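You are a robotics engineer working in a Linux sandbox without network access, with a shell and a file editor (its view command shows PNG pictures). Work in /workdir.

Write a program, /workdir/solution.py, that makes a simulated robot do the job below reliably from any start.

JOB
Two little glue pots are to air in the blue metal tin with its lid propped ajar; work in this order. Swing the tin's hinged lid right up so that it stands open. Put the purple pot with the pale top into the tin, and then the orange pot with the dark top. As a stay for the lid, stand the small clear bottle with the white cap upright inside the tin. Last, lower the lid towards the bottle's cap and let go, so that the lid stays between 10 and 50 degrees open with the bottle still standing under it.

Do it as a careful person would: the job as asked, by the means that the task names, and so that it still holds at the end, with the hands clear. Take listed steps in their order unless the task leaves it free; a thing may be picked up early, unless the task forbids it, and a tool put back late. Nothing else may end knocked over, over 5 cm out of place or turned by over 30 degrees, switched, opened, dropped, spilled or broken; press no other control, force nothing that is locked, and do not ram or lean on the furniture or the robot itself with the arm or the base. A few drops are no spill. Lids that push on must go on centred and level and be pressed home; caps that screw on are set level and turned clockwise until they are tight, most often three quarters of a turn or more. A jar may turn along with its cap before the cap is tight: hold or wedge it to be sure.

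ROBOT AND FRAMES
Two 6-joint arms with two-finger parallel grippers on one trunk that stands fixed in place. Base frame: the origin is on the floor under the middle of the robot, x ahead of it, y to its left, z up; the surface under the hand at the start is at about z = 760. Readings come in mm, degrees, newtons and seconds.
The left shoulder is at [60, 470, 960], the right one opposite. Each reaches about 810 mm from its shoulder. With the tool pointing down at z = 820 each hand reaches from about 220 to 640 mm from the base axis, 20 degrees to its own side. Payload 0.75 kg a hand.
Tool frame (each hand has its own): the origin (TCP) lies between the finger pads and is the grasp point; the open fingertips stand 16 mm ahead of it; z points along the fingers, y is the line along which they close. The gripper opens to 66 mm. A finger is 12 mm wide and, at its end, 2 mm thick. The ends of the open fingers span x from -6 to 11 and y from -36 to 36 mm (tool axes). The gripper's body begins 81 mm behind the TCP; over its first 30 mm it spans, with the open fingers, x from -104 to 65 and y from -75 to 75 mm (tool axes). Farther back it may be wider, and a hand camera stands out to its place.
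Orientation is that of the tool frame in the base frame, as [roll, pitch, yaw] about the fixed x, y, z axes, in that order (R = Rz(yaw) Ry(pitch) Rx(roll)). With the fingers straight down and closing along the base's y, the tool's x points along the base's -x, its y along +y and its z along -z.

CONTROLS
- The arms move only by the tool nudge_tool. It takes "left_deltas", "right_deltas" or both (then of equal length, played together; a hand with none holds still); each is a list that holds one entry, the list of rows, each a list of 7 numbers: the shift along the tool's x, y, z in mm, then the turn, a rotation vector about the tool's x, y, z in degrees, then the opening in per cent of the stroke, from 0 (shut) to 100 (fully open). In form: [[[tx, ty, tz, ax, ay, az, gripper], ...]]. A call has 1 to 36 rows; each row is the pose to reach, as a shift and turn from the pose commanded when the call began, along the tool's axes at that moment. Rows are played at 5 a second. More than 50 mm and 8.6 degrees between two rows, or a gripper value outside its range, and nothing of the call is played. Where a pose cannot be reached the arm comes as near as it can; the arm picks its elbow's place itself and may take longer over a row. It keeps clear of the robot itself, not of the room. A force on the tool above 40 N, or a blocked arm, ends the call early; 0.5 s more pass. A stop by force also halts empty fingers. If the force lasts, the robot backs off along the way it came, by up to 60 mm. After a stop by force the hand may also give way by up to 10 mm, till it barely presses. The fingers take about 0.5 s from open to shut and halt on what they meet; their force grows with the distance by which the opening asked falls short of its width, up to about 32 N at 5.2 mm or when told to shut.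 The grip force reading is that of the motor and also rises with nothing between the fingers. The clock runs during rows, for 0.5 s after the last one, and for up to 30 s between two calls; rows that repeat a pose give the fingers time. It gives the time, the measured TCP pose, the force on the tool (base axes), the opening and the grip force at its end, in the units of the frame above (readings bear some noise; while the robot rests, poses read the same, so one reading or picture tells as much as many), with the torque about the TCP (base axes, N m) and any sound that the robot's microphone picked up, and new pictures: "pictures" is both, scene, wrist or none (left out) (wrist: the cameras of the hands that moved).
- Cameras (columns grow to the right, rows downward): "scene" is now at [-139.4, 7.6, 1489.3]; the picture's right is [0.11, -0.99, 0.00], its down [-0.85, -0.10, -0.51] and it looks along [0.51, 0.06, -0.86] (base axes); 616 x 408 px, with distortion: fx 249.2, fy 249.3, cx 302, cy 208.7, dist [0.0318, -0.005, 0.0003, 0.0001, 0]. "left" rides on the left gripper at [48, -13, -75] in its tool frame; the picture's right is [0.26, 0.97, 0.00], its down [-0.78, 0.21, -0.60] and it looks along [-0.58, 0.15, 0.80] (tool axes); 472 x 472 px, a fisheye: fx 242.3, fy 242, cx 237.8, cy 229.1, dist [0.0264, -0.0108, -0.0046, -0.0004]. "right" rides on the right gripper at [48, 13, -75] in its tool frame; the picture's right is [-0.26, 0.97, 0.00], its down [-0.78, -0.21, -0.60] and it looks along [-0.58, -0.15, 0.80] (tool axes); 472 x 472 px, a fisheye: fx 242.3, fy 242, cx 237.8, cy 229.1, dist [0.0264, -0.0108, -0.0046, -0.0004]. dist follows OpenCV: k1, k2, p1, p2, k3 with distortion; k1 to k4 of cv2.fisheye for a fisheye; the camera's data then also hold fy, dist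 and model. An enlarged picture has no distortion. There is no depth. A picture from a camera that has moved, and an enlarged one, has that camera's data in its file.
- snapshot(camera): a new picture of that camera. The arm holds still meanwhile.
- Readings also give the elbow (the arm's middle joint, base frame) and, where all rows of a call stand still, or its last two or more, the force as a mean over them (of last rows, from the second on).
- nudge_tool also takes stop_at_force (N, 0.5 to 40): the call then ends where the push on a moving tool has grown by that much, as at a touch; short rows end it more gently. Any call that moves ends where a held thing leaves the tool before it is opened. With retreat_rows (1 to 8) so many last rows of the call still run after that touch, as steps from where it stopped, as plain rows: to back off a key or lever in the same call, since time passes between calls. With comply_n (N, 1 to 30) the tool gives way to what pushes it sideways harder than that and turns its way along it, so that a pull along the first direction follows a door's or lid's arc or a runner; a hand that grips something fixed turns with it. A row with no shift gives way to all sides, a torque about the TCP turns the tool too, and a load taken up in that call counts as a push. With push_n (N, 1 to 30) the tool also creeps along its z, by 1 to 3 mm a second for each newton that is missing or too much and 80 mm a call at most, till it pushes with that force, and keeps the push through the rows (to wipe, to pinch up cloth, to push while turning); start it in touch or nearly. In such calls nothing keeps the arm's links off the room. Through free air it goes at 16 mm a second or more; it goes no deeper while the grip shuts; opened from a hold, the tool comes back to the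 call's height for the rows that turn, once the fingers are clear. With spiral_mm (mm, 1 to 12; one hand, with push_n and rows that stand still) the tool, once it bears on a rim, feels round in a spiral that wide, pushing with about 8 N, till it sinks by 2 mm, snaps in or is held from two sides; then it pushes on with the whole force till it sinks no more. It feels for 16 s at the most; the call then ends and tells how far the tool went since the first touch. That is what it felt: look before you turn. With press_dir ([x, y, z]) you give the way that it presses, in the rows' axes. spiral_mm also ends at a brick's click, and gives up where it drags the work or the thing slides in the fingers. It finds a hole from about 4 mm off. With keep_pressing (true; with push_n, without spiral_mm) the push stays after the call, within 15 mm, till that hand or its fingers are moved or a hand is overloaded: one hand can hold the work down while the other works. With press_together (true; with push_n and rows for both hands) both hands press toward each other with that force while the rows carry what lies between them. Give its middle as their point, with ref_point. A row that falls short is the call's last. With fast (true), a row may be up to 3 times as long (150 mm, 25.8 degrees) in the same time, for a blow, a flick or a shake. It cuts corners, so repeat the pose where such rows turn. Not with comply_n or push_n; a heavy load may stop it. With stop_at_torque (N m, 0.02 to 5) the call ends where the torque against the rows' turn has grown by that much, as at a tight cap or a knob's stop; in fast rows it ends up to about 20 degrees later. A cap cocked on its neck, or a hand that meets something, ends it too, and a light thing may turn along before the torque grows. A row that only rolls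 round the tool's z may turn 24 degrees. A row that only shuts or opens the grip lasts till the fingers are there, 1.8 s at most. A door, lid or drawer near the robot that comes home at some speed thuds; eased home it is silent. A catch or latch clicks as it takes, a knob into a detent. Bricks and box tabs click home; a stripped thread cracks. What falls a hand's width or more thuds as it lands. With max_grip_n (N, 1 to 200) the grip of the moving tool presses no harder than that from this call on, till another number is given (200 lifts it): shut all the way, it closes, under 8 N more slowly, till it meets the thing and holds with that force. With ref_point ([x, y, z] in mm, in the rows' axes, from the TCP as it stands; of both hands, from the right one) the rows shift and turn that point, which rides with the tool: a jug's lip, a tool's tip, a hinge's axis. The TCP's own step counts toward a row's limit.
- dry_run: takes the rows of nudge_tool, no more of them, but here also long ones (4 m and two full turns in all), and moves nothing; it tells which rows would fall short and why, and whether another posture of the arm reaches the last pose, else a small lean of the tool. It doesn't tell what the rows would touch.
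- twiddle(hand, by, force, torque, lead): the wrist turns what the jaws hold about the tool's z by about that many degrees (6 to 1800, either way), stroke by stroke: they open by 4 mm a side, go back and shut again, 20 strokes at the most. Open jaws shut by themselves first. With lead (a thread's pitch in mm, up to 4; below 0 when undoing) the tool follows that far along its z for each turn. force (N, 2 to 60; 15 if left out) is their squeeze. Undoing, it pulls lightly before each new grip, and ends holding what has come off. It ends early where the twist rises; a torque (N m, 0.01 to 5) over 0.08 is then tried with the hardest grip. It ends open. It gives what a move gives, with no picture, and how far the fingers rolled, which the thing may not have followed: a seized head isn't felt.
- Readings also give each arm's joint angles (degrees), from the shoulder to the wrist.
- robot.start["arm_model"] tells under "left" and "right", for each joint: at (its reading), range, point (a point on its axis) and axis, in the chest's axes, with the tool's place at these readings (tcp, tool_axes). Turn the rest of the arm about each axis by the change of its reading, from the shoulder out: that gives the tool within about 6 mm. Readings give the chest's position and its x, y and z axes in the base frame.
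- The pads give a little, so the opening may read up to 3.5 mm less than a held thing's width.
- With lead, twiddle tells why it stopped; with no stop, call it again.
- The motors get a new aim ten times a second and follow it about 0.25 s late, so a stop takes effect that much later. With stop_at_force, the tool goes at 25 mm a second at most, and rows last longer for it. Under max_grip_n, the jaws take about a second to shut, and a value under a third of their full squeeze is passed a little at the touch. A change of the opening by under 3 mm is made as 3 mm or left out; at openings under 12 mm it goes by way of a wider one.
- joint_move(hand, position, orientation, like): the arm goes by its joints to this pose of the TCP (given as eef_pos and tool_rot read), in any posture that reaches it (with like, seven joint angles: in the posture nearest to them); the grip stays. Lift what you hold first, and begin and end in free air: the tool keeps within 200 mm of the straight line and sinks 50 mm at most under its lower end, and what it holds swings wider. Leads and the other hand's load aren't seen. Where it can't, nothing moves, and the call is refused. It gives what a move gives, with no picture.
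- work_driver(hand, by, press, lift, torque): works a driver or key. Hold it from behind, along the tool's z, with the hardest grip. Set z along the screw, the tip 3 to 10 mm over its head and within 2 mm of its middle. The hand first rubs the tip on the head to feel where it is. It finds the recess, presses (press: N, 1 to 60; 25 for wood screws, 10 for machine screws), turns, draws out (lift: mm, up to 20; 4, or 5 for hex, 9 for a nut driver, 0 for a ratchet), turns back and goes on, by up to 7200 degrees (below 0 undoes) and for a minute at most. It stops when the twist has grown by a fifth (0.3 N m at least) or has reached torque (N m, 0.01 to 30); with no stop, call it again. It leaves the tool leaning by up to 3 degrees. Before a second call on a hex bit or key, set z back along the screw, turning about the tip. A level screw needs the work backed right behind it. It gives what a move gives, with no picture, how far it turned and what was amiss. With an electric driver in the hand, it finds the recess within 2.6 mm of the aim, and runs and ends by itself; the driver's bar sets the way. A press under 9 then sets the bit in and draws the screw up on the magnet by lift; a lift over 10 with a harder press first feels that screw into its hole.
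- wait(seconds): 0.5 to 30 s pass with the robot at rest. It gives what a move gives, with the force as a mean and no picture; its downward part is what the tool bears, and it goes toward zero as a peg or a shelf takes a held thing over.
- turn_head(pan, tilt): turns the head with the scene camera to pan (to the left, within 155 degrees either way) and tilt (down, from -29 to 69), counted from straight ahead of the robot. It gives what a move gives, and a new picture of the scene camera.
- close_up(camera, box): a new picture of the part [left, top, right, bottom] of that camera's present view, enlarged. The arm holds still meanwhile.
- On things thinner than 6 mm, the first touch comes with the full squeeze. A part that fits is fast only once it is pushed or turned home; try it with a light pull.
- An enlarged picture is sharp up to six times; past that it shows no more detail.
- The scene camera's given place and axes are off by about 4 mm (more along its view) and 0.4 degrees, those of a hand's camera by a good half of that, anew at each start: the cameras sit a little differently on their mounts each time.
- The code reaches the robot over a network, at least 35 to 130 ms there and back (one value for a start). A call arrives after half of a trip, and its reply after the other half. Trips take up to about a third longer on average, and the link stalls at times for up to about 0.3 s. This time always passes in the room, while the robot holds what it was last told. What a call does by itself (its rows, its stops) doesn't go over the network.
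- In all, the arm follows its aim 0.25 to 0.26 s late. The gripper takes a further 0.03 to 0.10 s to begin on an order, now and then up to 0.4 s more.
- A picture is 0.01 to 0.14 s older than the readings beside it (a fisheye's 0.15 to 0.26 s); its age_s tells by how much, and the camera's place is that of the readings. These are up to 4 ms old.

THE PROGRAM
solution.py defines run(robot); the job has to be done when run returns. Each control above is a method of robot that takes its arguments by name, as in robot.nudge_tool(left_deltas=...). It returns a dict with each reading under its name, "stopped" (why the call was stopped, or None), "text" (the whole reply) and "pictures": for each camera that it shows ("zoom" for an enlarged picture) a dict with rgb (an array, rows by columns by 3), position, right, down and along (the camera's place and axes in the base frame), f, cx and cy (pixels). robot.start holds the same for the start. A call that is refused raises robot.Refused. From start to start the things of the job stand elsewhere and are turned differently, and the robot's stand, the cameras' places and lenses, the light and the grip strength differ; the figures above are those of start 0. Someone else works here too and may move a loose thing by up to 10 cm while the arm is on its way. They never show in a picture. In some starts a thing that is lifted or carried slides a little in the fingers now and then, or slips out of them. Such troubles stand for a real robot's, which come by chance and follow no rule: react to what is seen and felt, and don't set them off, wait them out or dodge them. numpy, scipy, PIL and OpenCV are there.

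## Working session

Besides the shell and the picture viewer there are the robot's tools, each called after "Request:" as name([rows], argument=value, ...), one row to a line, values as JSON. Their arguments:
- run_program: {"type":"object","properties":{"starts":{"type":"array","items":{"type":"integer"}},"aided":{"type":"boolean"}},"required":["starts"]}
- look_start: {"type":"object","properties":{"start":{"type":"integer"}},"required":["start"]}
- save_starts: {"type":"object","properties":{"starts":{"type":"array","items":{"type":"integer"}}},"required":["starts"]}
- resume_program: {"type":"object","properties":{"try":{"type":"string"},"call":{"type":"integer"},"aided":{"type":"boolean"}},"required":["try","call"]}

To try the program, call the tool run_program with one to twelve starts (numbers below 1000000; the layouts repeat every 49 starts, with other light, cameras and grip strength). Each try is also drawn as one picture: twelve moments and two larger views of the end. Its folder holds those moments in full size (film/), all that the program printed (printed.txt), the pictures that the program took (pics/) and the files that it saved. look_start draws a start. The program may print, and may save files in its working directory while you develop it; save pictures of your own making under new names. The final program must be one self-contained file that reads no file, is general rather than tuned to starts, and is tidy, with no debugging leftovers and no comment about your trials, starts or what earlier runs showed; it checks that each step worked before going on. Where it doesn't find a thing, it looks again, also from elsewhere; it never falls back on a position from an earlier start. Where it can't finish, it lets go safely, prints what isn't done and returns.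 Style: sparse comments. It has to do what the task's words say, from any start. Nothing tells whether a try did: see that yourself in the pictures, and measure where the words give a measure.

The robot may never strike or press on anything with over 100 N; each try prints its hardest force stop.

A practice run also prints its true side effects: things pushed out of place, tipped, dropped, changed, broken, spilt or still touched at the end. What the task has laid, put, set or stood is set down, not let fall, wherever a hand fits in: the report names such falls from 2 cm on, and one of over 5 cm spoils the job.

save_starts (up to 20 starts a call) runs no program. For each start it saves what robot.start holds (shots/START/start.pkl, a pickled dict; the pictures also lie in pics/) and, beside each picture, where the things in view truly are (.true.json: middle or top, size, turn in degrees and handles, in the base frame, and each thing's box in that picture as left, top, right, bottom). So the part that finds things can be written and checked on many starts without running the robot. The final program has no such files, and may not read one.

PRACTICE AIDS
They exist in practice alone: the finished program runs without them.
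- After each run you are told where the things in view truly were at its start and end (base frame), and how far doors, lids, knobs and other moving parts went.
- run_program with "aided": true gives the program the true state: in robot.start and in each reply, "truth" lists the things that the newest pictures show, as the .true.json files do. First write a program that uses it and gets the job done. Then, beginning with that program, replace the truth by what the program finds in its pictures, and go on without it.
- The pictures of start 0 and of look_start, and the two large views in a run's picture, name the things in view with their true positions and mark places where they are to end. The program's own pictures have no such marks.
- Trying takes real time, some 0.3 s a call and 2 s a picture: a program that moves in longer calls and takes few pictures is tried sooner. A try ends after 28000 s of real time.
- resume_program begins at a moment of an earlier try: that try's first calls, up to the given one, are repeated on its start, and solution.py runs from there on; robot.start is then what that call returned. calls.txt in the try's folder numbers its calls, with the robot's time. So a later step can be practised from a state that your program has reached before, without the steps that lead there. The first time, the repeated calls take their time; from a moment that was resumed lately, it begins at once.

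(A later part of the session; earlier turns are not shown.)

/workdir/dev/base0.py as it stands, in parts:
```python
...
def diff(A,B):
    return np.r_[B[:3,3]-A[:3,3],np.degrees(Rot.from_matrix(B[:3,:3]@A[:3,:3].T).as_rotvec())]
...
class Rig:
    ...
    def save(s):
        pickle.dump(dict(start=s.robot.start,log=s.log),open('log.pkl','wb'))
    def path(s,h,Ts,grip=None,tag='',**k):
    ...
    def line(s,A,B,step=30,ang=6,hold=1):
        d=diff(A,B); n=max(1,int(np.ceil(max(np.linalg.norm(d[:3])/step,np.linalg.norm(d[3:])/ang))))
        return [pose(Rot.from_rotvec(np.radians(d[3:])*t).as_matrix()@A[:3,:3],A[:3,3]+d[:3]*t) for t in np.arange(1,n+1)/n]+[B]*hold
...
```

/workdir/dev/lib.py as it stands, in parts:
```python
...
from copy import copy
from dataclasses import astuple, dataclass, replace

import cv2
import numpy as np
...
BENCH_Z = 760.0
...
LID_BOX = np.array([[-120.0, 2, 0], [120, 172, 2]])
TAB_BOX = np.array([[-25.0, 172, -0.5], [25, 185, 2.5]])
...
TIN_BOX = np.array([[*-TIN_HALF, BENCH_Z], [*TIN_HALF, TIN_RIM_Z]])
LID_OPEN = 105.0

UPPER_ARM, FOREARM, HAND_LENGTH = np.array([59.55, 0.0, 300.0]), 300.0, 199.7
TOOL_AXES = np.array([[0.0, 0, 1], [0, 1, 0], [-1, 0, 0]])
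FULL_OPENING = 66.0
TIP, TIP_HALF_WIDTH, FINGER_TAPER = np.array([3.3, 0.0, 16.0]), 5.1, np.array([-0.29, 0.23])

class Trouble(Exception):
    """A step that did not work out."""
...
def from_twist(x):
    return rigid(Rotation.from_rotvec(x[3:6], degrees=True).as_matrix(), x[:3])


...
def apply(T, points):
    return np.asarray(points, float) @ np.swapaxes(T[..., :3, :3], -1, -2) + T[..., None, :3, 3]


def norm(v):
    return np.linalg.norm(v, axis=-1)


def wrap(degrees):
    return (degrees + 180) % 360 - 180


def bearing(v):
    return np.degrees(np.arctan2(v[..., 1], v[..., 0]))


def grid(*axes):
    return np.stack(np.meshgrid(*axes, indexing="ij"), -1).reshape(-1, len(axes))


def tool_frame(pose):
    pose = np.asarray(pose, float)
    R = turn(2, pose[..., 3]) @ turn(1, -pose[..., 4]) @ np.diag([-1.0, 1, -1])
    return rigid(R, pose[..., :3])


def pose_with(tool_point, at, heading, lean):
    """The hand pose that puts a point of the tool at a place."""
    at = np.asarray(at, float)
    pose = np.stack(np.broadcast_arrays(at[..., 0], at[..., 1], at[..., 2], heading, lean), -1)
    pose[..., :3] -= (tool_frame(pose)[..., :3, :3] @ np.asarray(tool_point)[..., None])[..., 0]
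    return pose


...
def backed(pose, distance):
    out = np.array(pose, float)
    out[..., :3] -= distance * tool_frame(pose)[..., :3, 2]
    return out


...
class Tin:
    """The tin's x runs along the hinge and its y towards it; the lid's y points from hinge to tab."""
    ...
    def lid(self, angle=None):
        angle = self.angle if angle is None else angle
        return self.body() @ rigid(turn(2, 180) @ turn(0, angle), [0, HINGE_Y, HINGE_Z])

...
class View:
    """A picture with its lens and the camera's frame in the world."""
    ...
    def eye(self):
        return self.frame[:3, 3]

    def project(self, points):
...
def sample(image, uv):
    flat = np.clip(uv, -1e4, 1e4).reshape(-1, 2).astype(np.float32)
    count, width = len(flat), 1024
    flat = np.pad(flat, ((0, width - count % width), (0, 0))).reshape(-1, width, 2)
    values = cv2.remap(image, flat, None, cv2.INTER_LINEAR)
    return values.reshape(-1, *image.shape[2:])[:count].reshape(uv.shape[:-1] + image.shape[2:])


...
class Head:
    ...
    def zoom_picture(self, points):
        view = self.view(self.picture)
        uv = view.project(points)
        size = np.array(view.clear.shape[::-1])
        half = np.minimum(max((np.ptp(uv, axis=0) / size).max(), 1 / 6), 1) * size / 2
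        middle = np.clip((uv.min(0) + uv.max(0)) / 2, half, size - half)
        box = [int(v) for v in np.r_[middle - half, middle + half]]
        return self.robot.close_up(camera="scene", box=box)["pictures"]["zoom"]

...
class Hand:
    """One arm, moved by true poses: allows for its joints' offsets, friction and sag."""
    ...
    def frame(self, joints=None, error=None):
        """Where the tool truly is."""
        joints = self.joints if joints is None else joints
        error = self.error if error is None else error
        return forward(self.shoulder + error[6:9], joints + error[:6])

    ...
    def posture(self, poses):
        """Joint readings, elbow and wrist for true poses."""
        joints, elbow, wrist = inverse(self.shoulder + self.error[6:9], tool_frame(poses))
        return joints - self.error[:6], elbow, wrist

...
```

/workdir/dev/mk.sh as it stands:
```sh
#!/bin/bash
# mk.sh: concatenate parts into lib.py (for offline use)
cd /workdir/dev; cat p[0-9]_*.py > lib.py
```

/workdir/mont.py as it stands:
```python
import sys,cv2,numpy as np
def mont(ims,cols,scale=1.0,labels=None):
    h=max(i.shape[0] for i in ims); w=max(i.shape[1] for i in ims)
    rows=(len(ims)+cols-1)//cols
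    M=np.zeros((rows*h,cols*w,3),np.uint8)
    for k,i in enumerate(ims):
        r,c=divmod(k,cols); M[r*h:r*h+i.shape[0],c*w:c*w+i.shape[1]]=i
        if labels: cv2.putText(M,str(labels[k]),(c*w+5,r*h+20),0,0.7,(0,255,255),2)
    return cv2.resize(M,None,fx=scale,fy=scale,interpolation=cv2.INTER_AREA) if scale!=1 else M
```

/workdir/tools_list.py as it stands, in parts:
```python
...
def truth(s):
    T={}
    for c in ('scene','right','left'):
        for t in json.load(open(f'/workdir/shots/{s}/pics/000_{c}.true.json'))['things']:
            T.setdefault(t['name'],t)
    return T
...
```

View /workdir/pics/m1.png

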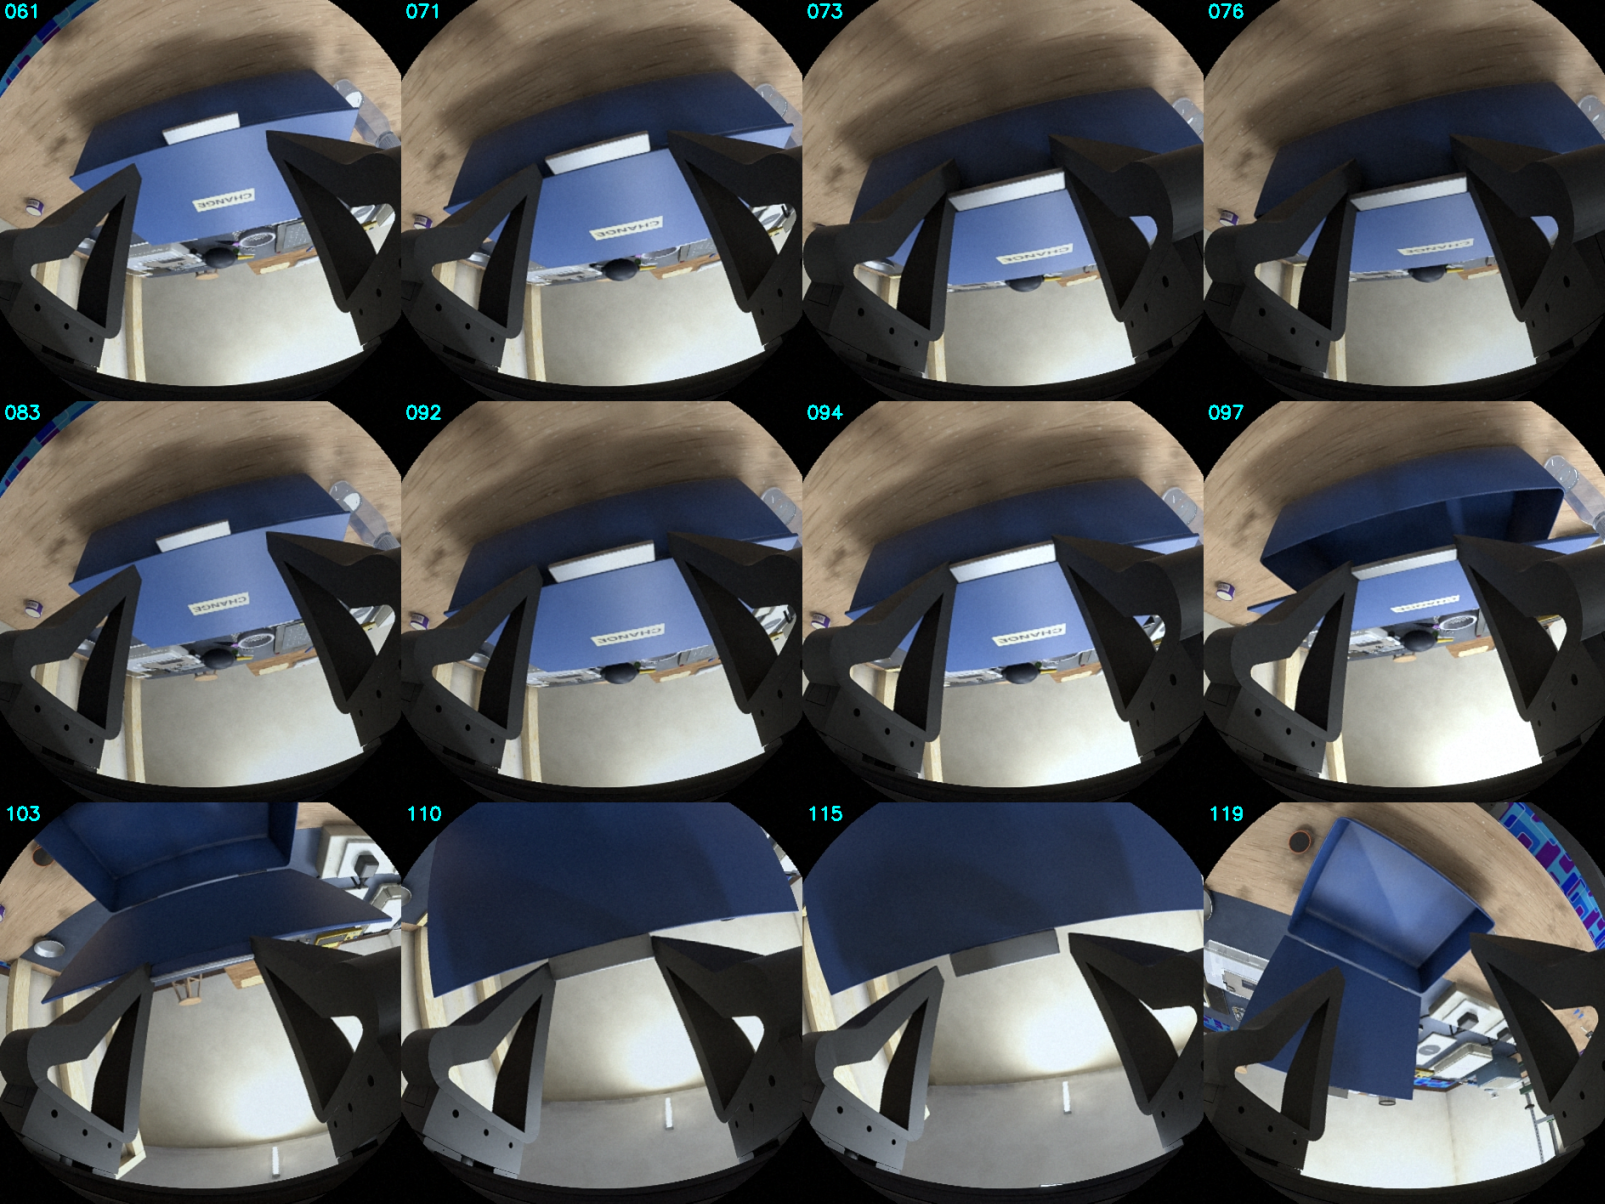

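```bash
cd /workdir
cat tools_list.py; python tools_list.py
```

```text
import json,glob,pickle,numpy as np
def truth(s):
    T={}
    for c in ('scene','right','left'):
        for t in json.load(open(f'/workdir/shots/{s}/pics/000_{c}.true.json'))['things']:
            T.setdefault(t['name'],t)
    return T
if __name__=='__main__':
  for s in range(49):
    T=truth(s); d=pickle.load(open(f'/workdir/shots/{s}/start.pkl','rb'))
    def c(n):
        return (T[n]['centre'] if n in T else None)
    l=T['cash tin lid']
    print(s,'tin',c('cash tin'),T['cash tin']['yaw'],T['cash tin']['size'],'h',l['handles'],'piv',l['pivot'],l['now'],'uv',c('uv glue pot'),'fr',c('frame glue pot'),'bot',c('alcohol bottle'), d['head pan, tilt'])
0 tin [419.0, -84.0, 795.0] -14.0 [240.0, 170.0, 70.0] h [[396.0, -174.0, 832.0]] piv [441.0, 0.0, 831.0] -0.0 uv [347.0, -239.0, 769.0] fr [443.0, -317.0, 769.0] bot [384.0, 130.0, 808.0] [6.4, 59.3]
1 tin [436.0, -54.0, 795.0] 5.0 [240.0, 170.0, 70.0] h [[445.0, -146.0, 832.0]] piv [428.0, 33.0, 831.0] -0.0 uv [266.0, -225.0, 769.0] fr [372.0, -346.0, 769.0] bot [402.0, 110.0, 808.0] [-20.2, 52.0]
2 tin [431.0, 42.0, 795.0] 0.0 [240.0, 170.0, 70.0] h [[431.0, -51.0, 832.0]] piv [431.0, 129.0, 831.0] -0.0 uv [280.0, -92.0, 769.0] fr [382.0, -260.0, 769.0] bot [414.0, 221.0, 808.0] [2.2, 60.7]
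3 tin [428.0, -89.0, 795.0] -96.0 [240.0, 170.0, 70.0] h [[336.0, -79.0, 832.0]] piv [515.0, -98.0, 831.0] -0.0 uv [395.0, -422.0, 769.0] fr [391.0, -257.0, 769.0] bot [392.0, 73.0, 808.0] [2.6, 39.9]
4 tin [456.0, 3.0, 795.0] 11.0 [240.0, 170.0, 70.0] h [[473.0, -88.0, 832.0]] piv [440.0, 88.0, 831.0] -0.0 uv [332.0, -249.0, 769.0] fr [464.0, -153.0, 769.0] bot [410.0, 148.0, 808.0] [3.3, 44.5]
5 tin [424.0, -126.0, 795.0] -41.0 [240.0, 170.0, 70.0] h [[362.0, -196.0, 832.0]] piv [482.0, -61.0, 831.0] -0.0 uv [325.0, -414.0, 769.0] fr [428.0, -336.0, 769.0] bot [383.0, 99.0, 808.0] [-19.8, 51.0]
6 tin [424.0, -164.0, 795.0] 81.0 [240.0, 170.0, 70.0] h [[516.0, -179.0, 832.0]] piv [338.0, -150.0, 831.0] -0.0 uv [323.0, -438.0, 769.0] fr [364.0, -375.0, 769.0] bot [394.0, 43.0, 808.0] [-26.4, 59.5]
7 tin [429.0, -27.0, 795.0] -12.0 [240.0, 170.0, 70.0] h [[410.0, -118.0, 832.0]] piv [447.0, 58.0, 831.0] -0.0 uv [421.0, -211.0, 769.0] fr [479.0, -333.0, 769.0] bot [382.0, 131.0, 808.0] [-7.3, 58.4]
8 tin [428.0, -73.0, 795.0] 136.0 [240.0, 170.0, 70.0] h [[492.0, -6.0, 832.0]] piv [368.0, -136.0, 831.0] -0.0 uv [412.0, -400.0, 769.0] fr [415.0, -280.0, 769.0] bot [403.0, 125.0, 808.0] [-4.8, 45.5]
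9 tin [459.0, 43.0, 795.0] -126.0 [240.0, 170.0, 70.0] h [[384.0, 98.0, 832.0]] piv [529.0, -8.0, 831.0] -0.0 uv [277.0, -44.0, 769.0] fr [341.0, -160.0, 769.0] bot [400.0, 230.0, 808.0] [7.2, 52.0]
10 tin [447.0, -28.0, 795.0] 162.0 [240.0, 170.0, 70.0] h [[476.0, 60.0, 832.0]] piv [420.0, -111.0, 831.0] -0.0 uv [303.0, -277.0, 769.0] fr [346.0, -215.0, 769.0] bot [421.0, 131.0, 808.0] [-21.9, 57.0]
11 tin [420.0, -81.0, 795.0] 63.0 [240.0, 170.0, 70.0] h [[503.0, -124.0, 832.0]] piv [343.0, -41.0, 831.0] -0.0 uv [259.0, -291.0, 769.0] fr [420.0, -355.0, 769.0] bot [385.0, 133.0, 808.0] [-20.6, 57.2]
12 tin [445.0, -31.0, 795.0] 173.0 [240.0, 170.0, 70.0] h [[456.0, 61.0, 832.0]] piv [435.0, -117.0, 831.0] -0.0 uv [473.0, -306.0, 769.0] fr [432.0, -219.0, 769.0] bot [394.0, 111.0, 808.0] [-14.7, 55.6]
13 tin [452.0, -57.0, 795.0] -36.0 [240.0, 170.0, 70.0] h [[397.0, -132.0, 832.0]] piv [503.0, 13.0, 831.0] -0.0 uv [268.0, -280.0, 769.0] fr [368.0, -249.0, 769.0] bot [396.0, 117.0, 808.0] [-21.3, 43.9]
14 tin [452.0, -95.0, 795.0] -171.0 [240.0, 170.0, 70.0] h [[438.0, -3.0, 832.0]] piv [465.0, -181.0, 831.0] -0.0 uv [462.0, -234.0, 769.0] fr [421.0, -374.0, 769.0] bot [399.0, 111.0, 808.0] [-25.1, 43.4]
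15 tin [437.0, -59.0, 795.0] 28.0 [240.0, 170.0, 70.0] h [[481.0, -141.0, 832.0]] piv [396.0, 18.0, 831.0] -0.0 uv [299.0, -352.0, 769.0] fr [428.0, -299.0, 769.0] bot [408.0, 114.0, 808.0] [-10.0, 46.5]
16 tin [445.0, -104.0, 795.0] 24.0 [240.0, 170.0, 70.0] h [[483.0, -189.0, 832.0]] piv [409.0, -25.0, 831.0] -0.0 uv [334.0, -373.0, 769.0] fr [413.0, -279.0, 769.0] bot [397.0, 148.0, 808.0] [-21.9, 58.8]
17 tin [427.0, -60.0, 795.0] 56.0 [240.0, 170.0, 70.0] h [[504.0, -113.0, 832.0]] piv [355.0, -11.0, 831.0] -0.0 uv [436.0, -333.0, 769.0] fr [303.0, -276.0, 769.0] bot [404.0, 141.0, 808.0] [-17.0, 59.7]
18 tin [471.0, -52.0, 795.0] -161.0 [240.0, 170.0, 70.0] h [[440.0, 36.0, 832.0]] piv [500.0, -134.0, 831.0] -0.0 uv [351.0, -369.0, 769.0] fr [457.0, -267.0, 769.0] bot [413.0, 179.0, 808.0] [1.3, 51.0]
19 tin [451.0, -57.0, 795.0] 13.0 [240.0, 170.0, 70.0] h [[472.0, -148.0, 832.0]] piv [432.0, 28.0, 831.0] -0.0 uv [306.0, -269.0, 769.0] fr [437.0, -209.0, 769.0] bot [407.0, 129.0, 808.0] [-1.6, 52.8]
20 tin [430.0, -18.0, 795.0] -116.0 [240.0, 170.0, 70.0] h [[347.0, 23.0, 832.0]] piv [508.0, -56.0, 831.0] -0.0 uv [458.0, -316.0, 769.0] fr [475.0, -204.0, 769.0] bot [390.0, 171.0, 808.0] [-2.3, 46.6]
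21 tin [454.0, -88.0, 795.0] -85.0 [240.0, 170.0, 70.0] h [[361.0, -96.0, 832.0]] piv [541.0, -80.0, 831.0] -0.0 uv [356.0, -408.0, 769.0] fr [456.0, -298.0, 769.0] bot [403.0, 147.0, 808.0] [-0.7, 49.4]
22 tin [415.0, -86.0, 795.0] 84.0 [240.0, 170.0, 70.0] h [[508.0, -95.0, 832.0]] piv [328.0, -77.0, 831.0] -0.0 uv [308.0, -345.0, 769.0] fr [362.0, -251.0, 769.0] bot [393.0, 134.0, 808.0] [-19.8, 49.3]
23 tin [423.0, -24.0, 795.0] -10.0 [240.0, 170.0, 70.0] h [[407.0, -115.0, 832.0]] piv [438.0, 62.0, 831.0] -0.0 uv [344.0, -313.0, 769.0] fr [481.0, -301.0, 769.0] bot [384.0, 130.0, 808.0] [-24.4, 52.0]
24 tin [445.0, -56.0, 795.0] -25.0 [240.0, 170.0, 70.0] h [[405.0, -140.0, 832.0]] piv [482.0, 23.0, 831.0] -0.0 uv [458.0, -341.0, 769.0] fr [464.0, -251.0, 769.0] bot [426.0, 127.0, 808.0] [-6.8, 45.6]
25 tin [433.0, -177.0, 795.0] 170.0 [240.0, 170.0, 70.0] h [[450.0, -86.0, 832.0]] piv [417.0, -263.0, 831.0] -0.0 uv [258.0, -432.0, 769.0] fr [481.0, -386.0, 769.0] bot [416.0, 94.0, 808.0] [-11.1, 57.5]
26 tin [463.0, -15.0, 795.0] -143.0 [240.0, 170.0, 70.0] h [[407.0, 59.0, 832.0]] piv [515.0, -85.0, 831.0] -0.0 uv [325.0, -300.0, 769.0] fr [303.0, -208.0, 769.0] bot [406.0, 169.0, 808.0] [3.5, 41.2]
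27 tin [457.0, -96.0, 795.0] 170.0 [240.0, 170.0, 70.0] h [[473.0, -4.0, 832.0]] piv [442.0, -182.0, 831.0] -0.0 uv [323.0, -239.0, 769.0] fr [386.0, -354.0, 769.0] bot [419.0, 131.0, 808.0] [-4.9, 57.0]
28 tin [446.0, -158.0, 795.0] 109.0 [240.0, 170.0, 70.0] h [[534.0, -127.0, 832.0]] piv [364.0, -186.0, 831.0] -0.0 uv [289.0, -258.0, 769.0] fr [416.0, -332.0, 769.0] bot [412.0, 86.0, 808.0] [-18.1, 48.9]
29 tin [445.0, -147.0, 795.0] -146.0 [240.0, 170.0, 70.0] h [[394.0, -70.0, 832.0]] piv [493.0, -219.0, 831.0] -0.0 uv [263.0, -395.0, 769.0] fr [478.0, -344.0, 769.0] bot [398.0, 46.0, 808.0] [0.6, 39.4]
30 tin [438.0, -112.0, 795.0] 36.0 [240.0, 170.0, 70.0] h [[492.0, -188.0, 832.0]] piv [387.0, -41.0, 831.0] -0.0 uv [245.0, -301.0, 769.0] fr [325.0, -329.0, 769.0] bot [388.0, 119.0, 808.0] [2.0, 47.1]
31 tin [417.0, -64.0, 795.0] 66.0 [240.0, 170.0, 70.0] h [[502.0, -102.0, 832.0]] piv [338.0, -28.0, 831.0] -0.0 uv [423.0, -332.0, 769.0] fr [339.0, -327.0, 769.0] bot [400.0, 130.0, 808.0] [-2.7, 59.8]
32 tin [429.0, -184.0, 795.0] 165.0 [240.0, 170.0, 70.0] h [[452.0, -94.0, 832.0]] piv [407.0, -268.0, 831.0] -0.0 uv [326.0, -468.0, 769.0] fr [389.0, -455.0, 769.0] bot [411.0, 27.0, 808.0] [-8.3, 47.6]
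33 tin [442.0, 3.0, 795.0] 103.0 [240.0, 170.0, 70.0] h [[533.0, 24.0, 832.0]] piv [357.0, -17.0, 831.0] -0.0 uv [345.0, -349.0, 769.0] fr [344.0, -277.0, 769.0] bot [408.0, 177.0, 808.0] [-17.2, 55.8]
34 tin [415.0, -42.0, 795.0] -87.0 [240.0, 170.0, 70.0] h [[322.0, -47.0, 832.0]] piv [502.0, -37.0, 831.0] -0.0 uv [313.0, -221.0, 769.0] fr [394.0, -409.0, 769.0] bot [396.0, 135.0, 808.0] [-5.4, 47.2]
35 tin [409.0, -73.0, 795.0] 61.0 [240.0, 170.0, 70.0] h [[490.0, -118.0, 832.0]] piv [333.0, -31.0, 831.0] -0.0 uv [271.0, -313.0, 769.0] fr [375.0, -364.0, 769.0] bot [387.0, 112.0, 808.0] [-0.7, 57.6]
36 tin [432.0, -190.0, 795.0] 115.0 [240.0, 170.0, 70.0] h [[517.0, -151.0, 832.0]] piv [353.0, -226.0, 831.0] -0.0 uv [313.0, -400.0, 769.0] fr [396.0, -388.0, 769.0] bot [394.0, 84.0, 808.0] [-8.2, 56.6]
37 tin [433.0, -64.0, 795.0] -121.0 [240.0, 170.0, 70.0] h [[353.0, -16.0, 832.0]] piv [508.0, -109.0, 831.0] -0.0 uv [276.0, -267.0, 769.0] fr [425.0, -276.0, 769.0] bot [402.0, 143.0, 808.0] [-2.6, 44.7]
38 tin [415.0, -127.0, 795.0] 57.0 [240.0, 170.0, 70.0] h [[493.0, -177.0, 832.0]] piv [342.0, -80.0, 831.0] -0.0 uv [334.0, -318.0, 769.0] fr [369.0, -415.0, 769.0] bot [389.0, 90.0, 808.0] [-26.2, 55.0]
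39 tin [458.0, -136.0, 795.0] 98.0 [240.0, 170.0, 70.0] h [[550.0, -123.0, 832.0]] piv [372.0, -148.0, 831.0] -0.0 uv [314.0, -304.0, 769.0] fr [322.0, -197.0, 769.0] bot [416.0, 131.0, 808.0] [-4.3, 50.3]
40 tin [436.0, -98.0, 795.0] 95.0 [240.0, 170.0, 70.0] h [[529.0, -90.0, 832.0]] piv [349.0, -106.0, 831.0] -0.0 uv [431.0, -329.0, 769.0] fr [419.0, -269.0, 769.0] bot [382.0, 141.0, 808.0] [-11.2, 43.4]
41 tin [465.0, -113.0, 795.0] 162.0 [240.0, 170.0, 70.0] h [[494.0, -25.0, 832.0]] piv [438.0, -196.0, 831.0] -0.0 uv [363.0, -434.0, 769.0] fr [347.0, -350.0, 769.0] bot [415.0, 87.0, 808.0] [-21.2, 56.8]
42 tin [442.0, -188.0, 795.0] -178.0 [240.0, 170.0, 70.0] h [[439.0, -95.0, 832.0]] piv [445.0, -275.0, 831.0] -0.0 uv [402.0, -441.0, 769.0] fr [427.0, -355.0, 769.0] bot [399.0, 86.0, 808.0] [-5.8, 40.1]
43 tin [445.0, -108.0, 795.0] 18.0 [240.0, 170.0, 70.0] h [[474.0, -196.0, 832.0]] piv [418.0, -25.0, 831.0] -0.0 uv [375.0, -330.0, 769.0] fr [368.0, -394.0, 769.0] bot [421.0, 130.0, 808.0] [-24.0, 44.6]
44 tin [420.0, -66.0, 795.0] 56.0 [240.0, 170.0, 70.0] h [[497.0, -119.0, 832.0]] piv [348.0, -17.0, 831.0] -0.0 uv [331.0, -249.0, 769.0] fr [344.0, -331.0, 769.0] bot [397.0, 137.0, 808.0] [0.2, 52.7]
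45 tin [454.0, -106.0, 795.0] 63.0 [240.0, 170.0, 70.0] h [[537.0, -148.0, 832.0]] piv [377.0, -66.0, 831.0] -0.0 uv [360.0, -291.0, 769.0] fr [360.0, -360.0, 769.0] bot [408.0, 111.0, 808.0] [-16.1, 44.5]
46 tin [438.0, -37.0, 795.0] 97.0 [240.0, 170.0, 70.0] h [[530.0, -25.0, 832.0]] piv [352.0, -48.0, 831.0] -0.0 uv [299.0, -257.0, 769.0] fr [426.0, -250.0, 769.0] bot [414.0, 131.0, 808.0] [-25.3, 48.8]
47 tin [428.0, -134.0, 795.0] -80.0 [240.0, 170.0, 70.0] h [[336.0, -150.0, 832.0]] piv [514.0, -119.0, 831.0] -0.0 uv [256.0, -274.0, 769.0] fr [396.0, -433.0, 769.0] bot [411.0, 33.0, 808.0] [-8.2, 47.9]
48 tin [445.0, 188.0, 795.0] 19.0 [240.0, 170.0, 70.0] h [[475.0, 100.0, 832.0]] piv [417.0, 271.0, 831.0] -0.0 uv [329.0, -69.0, 769.0] fr [477.0, -102.0, 769.0] bot [398.0, 450.0, 808.0] [16.1, 46.4]
```

```bash
cd /workdir; python - <<'E'
from mont import mont
from PIL import Image
import numpy as np
d='runs/010_start3/pics/'
n=['004_zoom','005_zoom','054_zoom','123_zoom','009_right','034_left']
ims=[np.array(Image.open(d+k+'.png').convert('RGB')) for k in n]
Image.fromarray(mont(ims,3,0.9,n)).save('pics/m1.png')
E
ls runs
```

```text
004_start3
005_start3
006_start3
007_start3
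008_start10
008_start22
008_start3
008_start6
009_start3
010_start3
```

View /workdir/pics/m1.png

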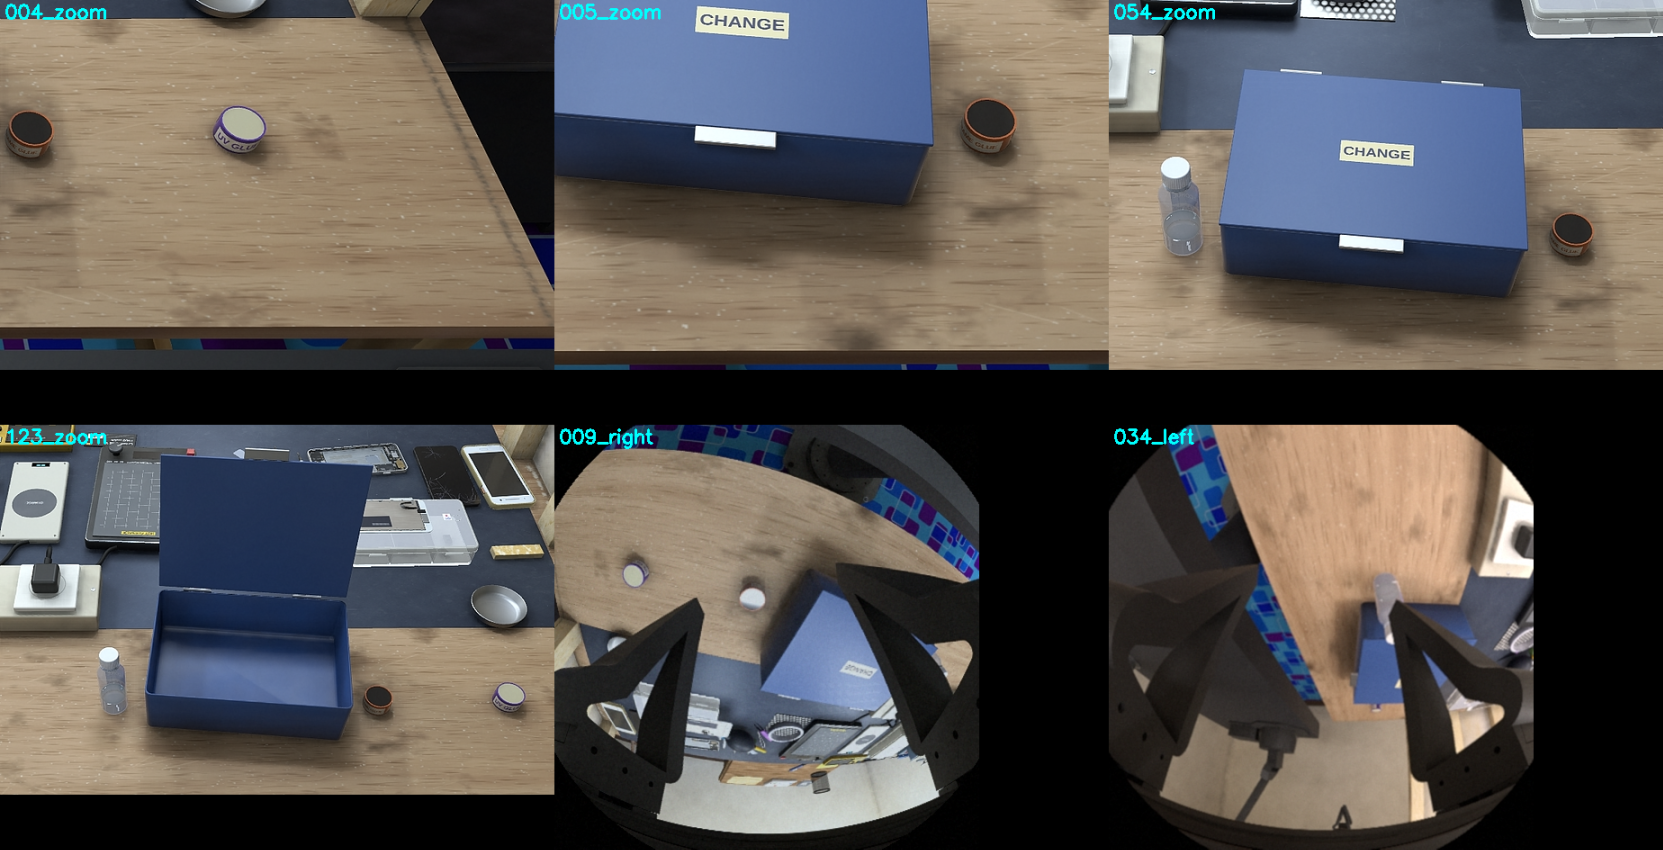

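```bash
cd /workdir; python - <<'E'
import sys,pickle; sys.path.insert(0,'dev')
from lib import *
from PIL import Image
st,log=pickle.load(open('runs/010_start3/log.pkl','rb'))
z=[r for n,k,r in log if n=='close_up']
print([ (t['name'],{k:v for k,v in t.items() if k!='name'}) for t in z[-1]['truth'] if t['name'] in('alcohol bottle','lid','uv glue pot','cash tin')])
v=View(z[4]['pictures']['zoom']); v.frame=v.frame@from_twist(np.array([-1.9,-4.3,11.8,0,-.5,-.1]))
# side view of bottle on vertical plane facing the camera
c=np.array([392+7.6,73+3.6]); d=c-v.eye[:2]; d/=norm(d); s=np.array([d[1],-d[0]])
us=np.arange(-40,40,.125); zs=np.arange(885,735,-.125)
P=np.zeros((len(zs),len(us),3)); P[...,:2]=c+us[None,:,None]*s; P[...,2]=zs[:,None]
im=sample(v.rgb,v.project(P)).astype(np.uint8).copy()
for zz in range(760,880,10):
    y=int((885-zz)*8); cv2.line(im,(0,y),(100,y),(255,0,0),1); cv2.putText(im,str(zz),(0,y-3),0,.6,(255,255,0),2)
for u in(-17,17): cv2.line(im,(int((u+40)*8),0),(int((u+40)*8),1200),(0,255,0),1)
Image.fromarray(im).resize((480,900)).save('pics/m1.png')
E
```

```text
[('uv glue pot', {'centre': [395.0, -422.0, 769.0], 'size': [34.0, 34.0, 18.0], 'yaw': 71.0, 'tilt': 0, 'foot_top_z': [760.0, 778.0]}), ('cash tin', {'centre': [430.0, -95.0, 795.0], 'size': [240.0, 170.0, 70.0], 'yaw': -95.0, 'tilt': 0, 'foot_top_z': [760.0, 830.0]}), ('alcohol bottle', {'centre': [392.0, 73.0, 808.0], 'size': [34.0, 34.0, 96.0], 'yaw': 73.0, 'tilt': 0, 'foot_top_z': [760.0, 856.0]})]
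```

View /workdir/pics/m1.png

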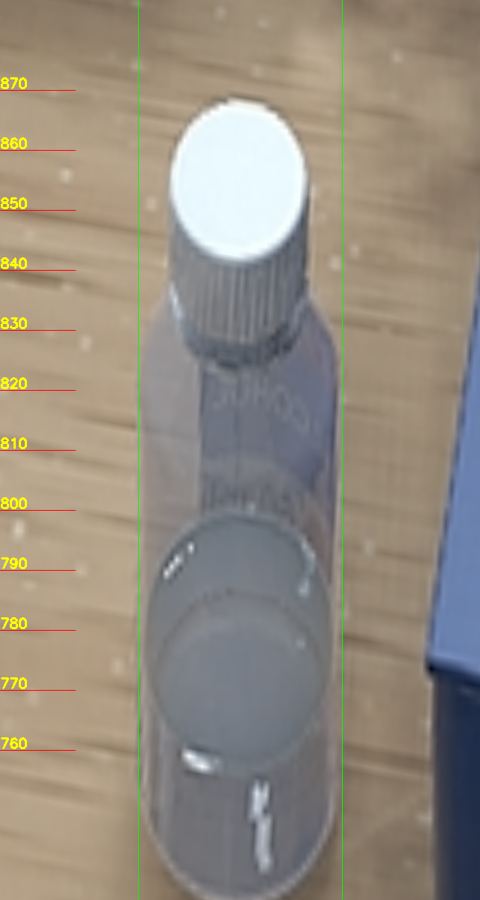

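```bash
cd /workdir/dev; cat > p4_plan.py <<'E'
def chain(a, b):
    """Balls (x, y, z, radius) that fill a tapering rod."""
    a, b = np.array(a, float), np.array(b, float)
    length, along, balls = norm(b[:3] - a[:3]), 0.0, [a]
    while along < length:
        along += max(balls[-1][3], 3.5)
        balls.append(a + (b - a) * min(along / length, 1))
    return np.array(balls)


@cache
def hand_balls(side, opening):
    """Balls round the hand in the tool's frame, with room for error."""
    camera_y = 15 if side == "right" else -15
    parts = [[(56, camera_y, -82, 20), (35, camera_y, -85, 18), (-85, 0, -118, 39), (-50, 0, -115, 32)],
             chain((-13, -60, -93, 23), (-13, 60, -93, 23)), chain((19, -60, -93, 23), (19, 60, -93, 23)),
             chain((0, 0, -125, 40), (0, 0, -HAND_LENGTH, 42))]
    for sign in (-1, 1):
        tip, root = sign * (opening / 2 + 1), sign * (opening / 2 + 11.5)
        parts += [chain((-0.3, tip, 14.5, 2), (-7, root, -42, 14)), chain((6.9, tip, 14.5, 2), (12, root, -42, 14)),
                  [(20, root, -46, 15), (-14, root, -56, 16), (3, root, -68, 27)]]
    return np.concatenate(parts)


def solid(frame, low, high, rounding=0.0):
    """A box, grown sideways by rounding: its inverse frame, middle, half size and rounding."""
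    low, high = np.array(low, float), np.array(high, float)
    return np.linalg.inv(frame), (low + high) / 2, (high - low) / 2, rounding


def distance_to(body, points):
    into, middle, half, rounding = body
    q = np.abs(apply(into, points) - middle) - half
    flat = np.hypot(np.maximum(q[..., 0], 0), np.maximum(q[..., 1], 0)) - rounding
    flat += np.minimum(np.maximum(q[..., 0], q[..., 1]), 0)
    return np.hypot(np.maximum(flat, 0), np.maximum(q[..., 2], 0)) + np.minimum(np.maximum(flat, q[..., 2]), 0)


def room_solids(tin):
    """The bench, the robot's deck, and what stands behind the work."""
    far = 3000
    boxes = [((-far, -far, 0), (far, far, BENCH_Z)), ((-far, -far, 0), (150, far, BENCH_Z + 80)),
             ((520, -far, 0), (far, far, BENCH_Z + 40)), ((660, -far, 0), (far, far, BENCH_Z + 130)),
             ((545, -far, 0), (far, tin.y - 290, far)), ((520, tin.y + 170, 0), (far, far, BENCH_Z + 80))]
    return [solid(np.eye(4), *box) for box in boxes]


def wall_solids(tin):
    walls = []
    for axis, side in grid([0, 1], [0, 1]):
        box = TIN_BOX.copy()
        box[1 - side, axis] = box[side, axis] + (2 - 4 * side)
        walls.append(solid(tin.body(), *box))
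    return walls


def lid_solids(tin, angle=None):
    return [solid(tin.lid(angle), *box) for box in (LID_BOX, TAB_BOX)]


def risks(hand, poses, opening, solids, load=None):
    """For each pose, how near it comes to things and to the arm's limits; infinite where it will not do."""
    shape, poses = np.shape(poses)[:-1], np.reshape(poses, (-1, 5))
    joints, elbow, wrist = hand.posture(poses)
    slack = np.c_[np.minimum(joints - JOINT_RANGE[0], JOINT_RANGE[1] - joints) * 2, REACH - norm(wrist - hand.shoulder)]
    risk = np.exp(-np.maximum(slack, 0) / 12).sum(1)
    risk[(slack < 0).any(1)] = np.inf
    fixed = all(body[0].ndim == 2 for body in solids)
    some = np.isfinite(risk) if fixed else np.ones(len(poses), bool)
    balls = hand_balls(hand.side, round(opening))
    balls = balls if load is None else np.concatenate([balls, load])
    shares, thickness = np.transpose(FOREARM_BALLS)
    arm = wrist[some, None] + shares[:, None] * (elbow - wrist)[some, None]
    points = np.concatenate([apply(tool_frame(poses[some]), balls[:, :3]), arm], 1)
    radii = np.r_[balls[:, 3], thickness]
    for body in solids:
        gaps = (distance_to(body, points) - radii)
        near = np.exp(-np.maximum(gaps, 0) / np.clip(radii / 2 + 3, 4, 12)).max(1, initial=0)
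        risk[some] += np.where(gaps.min(1, initial=1) < 0, np.inf, 3 * near)
    return risk.reshape(shape)


def route(hand, start, goal, opening, solids, load=None):
    """Closely spaced poses from start to goal that keep clear. A load keeps its lean and stays low."""
    ends = unwound(hand.shoulder, np.array([start, goal]))
    random = np.random.default_rng(0)
    best, least = None, np.inf
    for attempt in range(8):
        shares = np.sort(random.uniform(0, 1, (40, 2, 1)), 1)
        spread = np.array([60, 60, 50, 25, 15 * (load is None)]) * random.uniform(0, 1 + attempt / 4, (40, 1, 1))
        middle = ends[0] + shares * (ends[1] - ends[0]) if best is None or attempt % 2 else best[1:3]
        vias = middle + spread * (random.normal(size=(40, 2, 5)) + [-0.3, 0, 0.6, 0, 0] * np.array(best is None))
        corners = np.concatenate([np.tile(ends[0], (40, 1, 1)), vias, np.tile(ends[1], (40, 1, 1))], 1)
        corners[0] = np.linspace(*ends, 4) if attempt == 0 else corners[0]
        lengths = norm(np.diff(corners, axis=1) * [1, 1, 1, 2, 3])
        for k in np.argsort(lengths.sum(1)):
            cost = lengths[k].sum() / 150 + (load is not None) * corners[k, :, 2].max() / 40
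            if cost < least:
                risk = risks(hand, polyline(corners[k], 18), opening, solids, load)
                cost += risk.max() + risk.mean()
                if cost < least:
                    best, least, calm = corners[k], cost, risk.max() < max(risk[0], risk[-1]) + 0.5
        if best is not None and (calm or attempt >= 3):
            return polyline(best, 20)
    if best is None:
        raise Trouble(f"no clear way for the {hand.side} hand")
    return polyline(best, 20)


def unwound(shoulder, poses):
    """The same poses with headings that do not wind the wrist up between them."""
    poses = np.array(poses, float)
    outward = bearing(poses[..., :3] - shoulder)
    poses[..., 3] = outward + wrap(poses[..., 3] - outward)
    return poses


def polyline(corners, spacing):
    """Poses after the first corner, through the others, about so many millimetres apart."""
    steps = np.diff(corners, axis=0)
    along = np.r_[0, np.cumsum(np.maximum(norm(steps[:, :3]), norm(steps[:, 3:]) * 3.5) + 1e-6)]
    at = np.linspace(0, along[-1], int(along[-1] / spacing) + 2)[1:]
    return np.transpose([np.interp(at, along, column) for column in np.transpose(corners)])


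def tab_pose(tin, angle, lean, flip):
    """Fingertips at the sides of the tab, leaning towards the hinge."""
    at = apply(tin.lid(angle), [TAB_PINCH])[..., 0, :]
    return pose_with(TIP - [0, 0, 5], at, tin.yaw + 90 * flip, flip * np.asarray(lean))


def plan_swing(hand, tin, flip, end, solids):
    """The least risky leans for taking the lid by its tab to an angle: cost, angles, leans."""
    angles = np.linspace(tin.angle, end, int(abs(end - tin.angle) / 5) + 2)
    leans = np.arange(-84.0, 100, 4)
    angle, lean = grid(angles, leans).T
    poses = tab_pose(tin, angle, lean, flip)
    askew = np.abs(lean + angle - 90)
    solids = solids + wall_solids(tin)
    cost = risks(hand, poses, TAB_WIDTH, solids + lid_solids(tin, angle)[:1]) + (np.maximum(askew - 60, 0) / 35) ** 2
    cost = np.where(askew > 135, np.inf, cost).reshape(len(angles), -1)
    for k in (0, -1):
        pose = tab_pose(tin, angles[k], leans, flip)
        away = np.array([pose, backed(pose, TAB_VIEW / 2), backed(pose, TAB_VIEW)])
        cost[k] += 3 * risks(hand, away, FULL_OPENING, solids + lid_solids(tin, angles[k])).max(0)
    joints = hand.posture(poses)[0].reshape(len(angles), len(leans), 6)
    total, trail = cost[0], []
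    for k in range(1, len(angles)):
        swept = np.abs(joints[k][:, None] - joints[k - 1]).max(-1)
        pivot = (leans[:, None] + angles[k]) - (leans + angles[k - 1])
        options = total + (swept / 14) ** 2 + (pivot / 14) ** 2 + np.where(swept > 28, np.inf, 0)
        trail.append(options.argmin(1))
        total = options.min(1) + cost[k]
    picks = [total.argmin()]
    for back in trail[::-1]:
        picks.append(back[picks[-1]])
    return total.min() / len(angles), angles, leans[picks[::-1]]
E
python - <<'E'
s=open('p1_geom.py').read()
s=s.replace("from dataclasses import astuple, dataclass, replace\n","from dataclasses import astuple, dataclass, replace\nfrom functools import cache\n")
s=s.replace("LID_OPEN = 105.0\n","LID_OPEN = 105.0\nTAB_WIDTH, TAB_PINCH, TAB_VIEW = 50.0, (0.0, 183.0, 1.0), 40.0\n")
s=s.replace("FULL_OPENING = 66.0\n","""JOINT_RANGE = np.array([[-120.0, -98, 15, -160, 12, -160], [120, 64, 180, 160, 118, 160]])
REACH = 598.0
FOREARM_BALLS = [(0.1, 42), (0.2, 42), (0.3, 42), (0.4, 40), (0.5, 30), (0.6, 28), (0.7, 28), (0.8, 30), (0.9, 42), (1, 50)]
FULL_OPENING = 66.0
""")
open('p1_geom.py','w').write(s)
E
./mk.sh
cat > sim0.py <<'E'
import sys; sys.path.insert(0,'/workdir'); sys.path.insert(0,'/workdir/dev')
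from lib import *
from tools_list import truth
import pickle,time
np.set_printoptions(precision=1,suppress=True,linewidth=200)
class FR:
    def __init__(s,n): s.start=pickle.load(open(f'/workdir/shots/{n}/start.pkl','rb'))
def layout(n):
    T=truth(n); r=FR(n); hands=[Hand(r,s) for s in('right','left')]
    tin=Tin(*T['cash tin']['centre'][:2],T['cash tin']['yaw'])
    return hands,tin,{k:np.array(T[v]['centre'][:2]) for k,v in dict(purple='uv glue pot',orange='frame glue pot',bottle='alcohol bottle').items()}
E
cat > t6.py <<'E'
from sim0 import *
for n in range(49):
    hands,tin,P=layout(n); t0=time.time()
    S=room_solids(tin)+[solid(np.eye(4),[*P[k],760],[*P[k],h],17) for k,h in(('purple',778),('orange',778),('bottle',859))]
    out=[]
    for h in hands:
        for f in(1,-1):
            c,a,l=plan_swing(h,tin,f,104,S); out.append((c,h.side[0],f,l))
    out.sort(key=lambda o:o[0]); c,s,f,l=out[0]
    print(n,int(tin.yaw),' '.join(f'{o[1]}{o[2]:+d}:{o[0]:.1f}' for o in out if o[0]<99),l[::3].astype(int),f'{time.time()-t0:.1f}s')
E
python t6.py
```

```text
0 -14 r+1:1.9 r-1:1.9 [52 52 52 52 52 52 52 52] 0.3s
1 5 r+1:1.8 r-1:1.9 [64 64 60 56 56 56 56 56] 0.3s
2 0 r+1:2.1 r-1:2.2 l+1:3.0 l-1:3.0 [68 68 68 68 68 68 68 76] 0.3s
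3 -96 r+1:1.8 r-1:1.9 [60 60 60 52 52 52 52 52] 0.3s
4 11 r+1:2.3 r-1:2.3 [36 36 44 44 48 60 68 72] 0.3s
5 -41 r+1:1.9 r-1:3.0 [20 20 24 28 28 28 32 36] 0.2s
6 81 r+1:1.9 r-1:1.9 [  8   4   4   4   4   4   0 -12] 0.3s
7 -12 r+1:1.9 r-1:1.9 [60 60 60 60 60 60 60 60] 0.3s
8 136 r-1:2.7 [-20 -20 -20 -20 -20 -20 -16 -16] 0.3s
9 -126 l+1:2.0 l-1:2.3 [24 24 32 36 36 36 48 56] 0.3s
10 162 l-1:2.9 l+1:3.0 r-1:3.5 r+1:3.6 [16 28 40 48 60 72 72 80] 0.3s
11 63 r+1:2.1 r-1:2.1 [  8   0  -4 -16 -16 -16 -16 -16] 0.3s
12 173 l-1:2.7 l+1:2.7 r-1:3.4 r+1:3.4 [12 24 36 44 48 60 68 76] 0.3s
13 -36 r+1:2.0 r-1:2.8 [20 20 28 32 32 36 48 52] 0.3s
14 -171 r-1:2.5 r+1:2.5 [-12 -12 -16 -16 -16 -16 -16 -16] 0.3s
15 28 r+1:2.0 r-1:2.0 [32 32 44 44 44 48 52 52] 0.3s
16 24 r+1:1.9 r-1:1.9 [32 32 40 40 40 40 44 44] 0.3s
17 56  [  8   0 -12 -24 -36 -52 -76 -84] 0.3s
18 -161 l+1:2.8 l-1:2.9 r-1:3.8 [24 24 36 40 48 60 72 84] 0.3s
19 13 r+1:2.0 r-1:2.0 [36 36 40 40 40 44 56 56] 0.3s
20 -116 l+1:2.0 l-1:2.1 r-1:2.6 r+1:2.6 [64 64 64 64 64 64 64 64] 0.2s
21 -85 r+1:1.8 r-1:1.9 [60 60 60 56 56 56 56 56] 0.3s
22 84 r+1:2.2 r-1:2.2 [ -4  -8 -12 -12 -12 -12 -12 -16] 0.3s
23 -10 r+1:1.9 r-1:1.9 [60 60 60 60 60 60 60 60] 0.3s
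24 -25 r+1:2.0 r-1:2.0 [24 24 28 32 32 36 48 52] 0.3s
25 170 r-1:1.9 r+1:2.0 [  4   0   0   0   0   0   0 -12] 0.3s
26 -143 l+1:2.3 [20 20 32 36 36 44 56 68] 0.3s
27 170 r+1:2.6 r-1:2.7 [-16 -16 -16 -16 -16 -16 -16 -16] 0.3s
28 109 r-1:2.2 r+1:3.0 [ -8  -8  -8  -8  -8  -8  -8 -12] 0.3s
29 -146 r-1:1.8 r+1:1.8 [ 16  16  16  16  16  12   0 -12] 0.3s
30 36 r+1:1.9 r-1:1.9 [32 32 36 36 32 32 32 32] 0.3s
31 66 r+1:2.3 r-1:2.3 [  0  -4 -12 -20 -32 -44 -56 -68] 0.3s
32 165 r-1:1.9 r+1:2.0 [  4   0   0   0   0   0   0 -12] 0.3s
33 103  [-84 -84 -84 -84 -84 -84 -84 -84] 0.3s
34 -87 r+1:1.8 r-1:1.9 l+1:2.4 l-1:2.6 [60 60 60 52 52 52 52 52] 0.3s
35 61 r+1:2.1 r-1:2.1 [12  4 -4 -8 -8 -4 -4 -4] 0.3s
36 115 r-1:2.0 r+1:3.9 [  0   0   0   0   0   0   0 -12] 0.3s
37 -121 r+1:2.0 r-1:2.0 l+1:2.3 l-1:2.4 [52 52 52 52 52 52 52 52] 0.3s
38 57 r+1:1.7 r-1:1.8 [ 16  12  12  12  12  12   0 -12] 0.3s
39 98 r-1:2.3 r+1:2.4 [-12 -12 -12 -12 -12 -12 -12 -12] 0.3s
40 95 r-1:2.4 r+1:2.4 [-12 -12 -12 -12 -12 -12 -12 -16] 0.3s
41 162 r-1:2.6 r+1:2.7 [-16 -16 -16 -16 -16 -16 -16 -16] 0.3s
42 -178 r+1:1.8 r-1:1.8 [ 12   8   4   4   4   4   0 -12] 0.3s
43 18 r+1:1.9 r-1:1.9 [36 36 36 36 36 36 40 40] 0.3s
44 56 r+1:2.7 r-1:2.8 [12  4 -4 -8 -4  8 24 40] 0.3s
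45 63 r+1:2.2 r-1:2.2 [  0  -4  -8 -16 -16 -16 -16 -16] 0.3s
46 97 r+1:3.1 r-1:3.2 [-24 -24 -24 -24 -24 -24 -16 -16] 0.3s
47 -80 r+1:1.8 r-1:1.9 [52 52 52 52 52 52 52 52] 0.3s
48 19 l-1:2.0 l+1:2.1 [  0   0   0   0   0   0   0 -12] 0.3s
```

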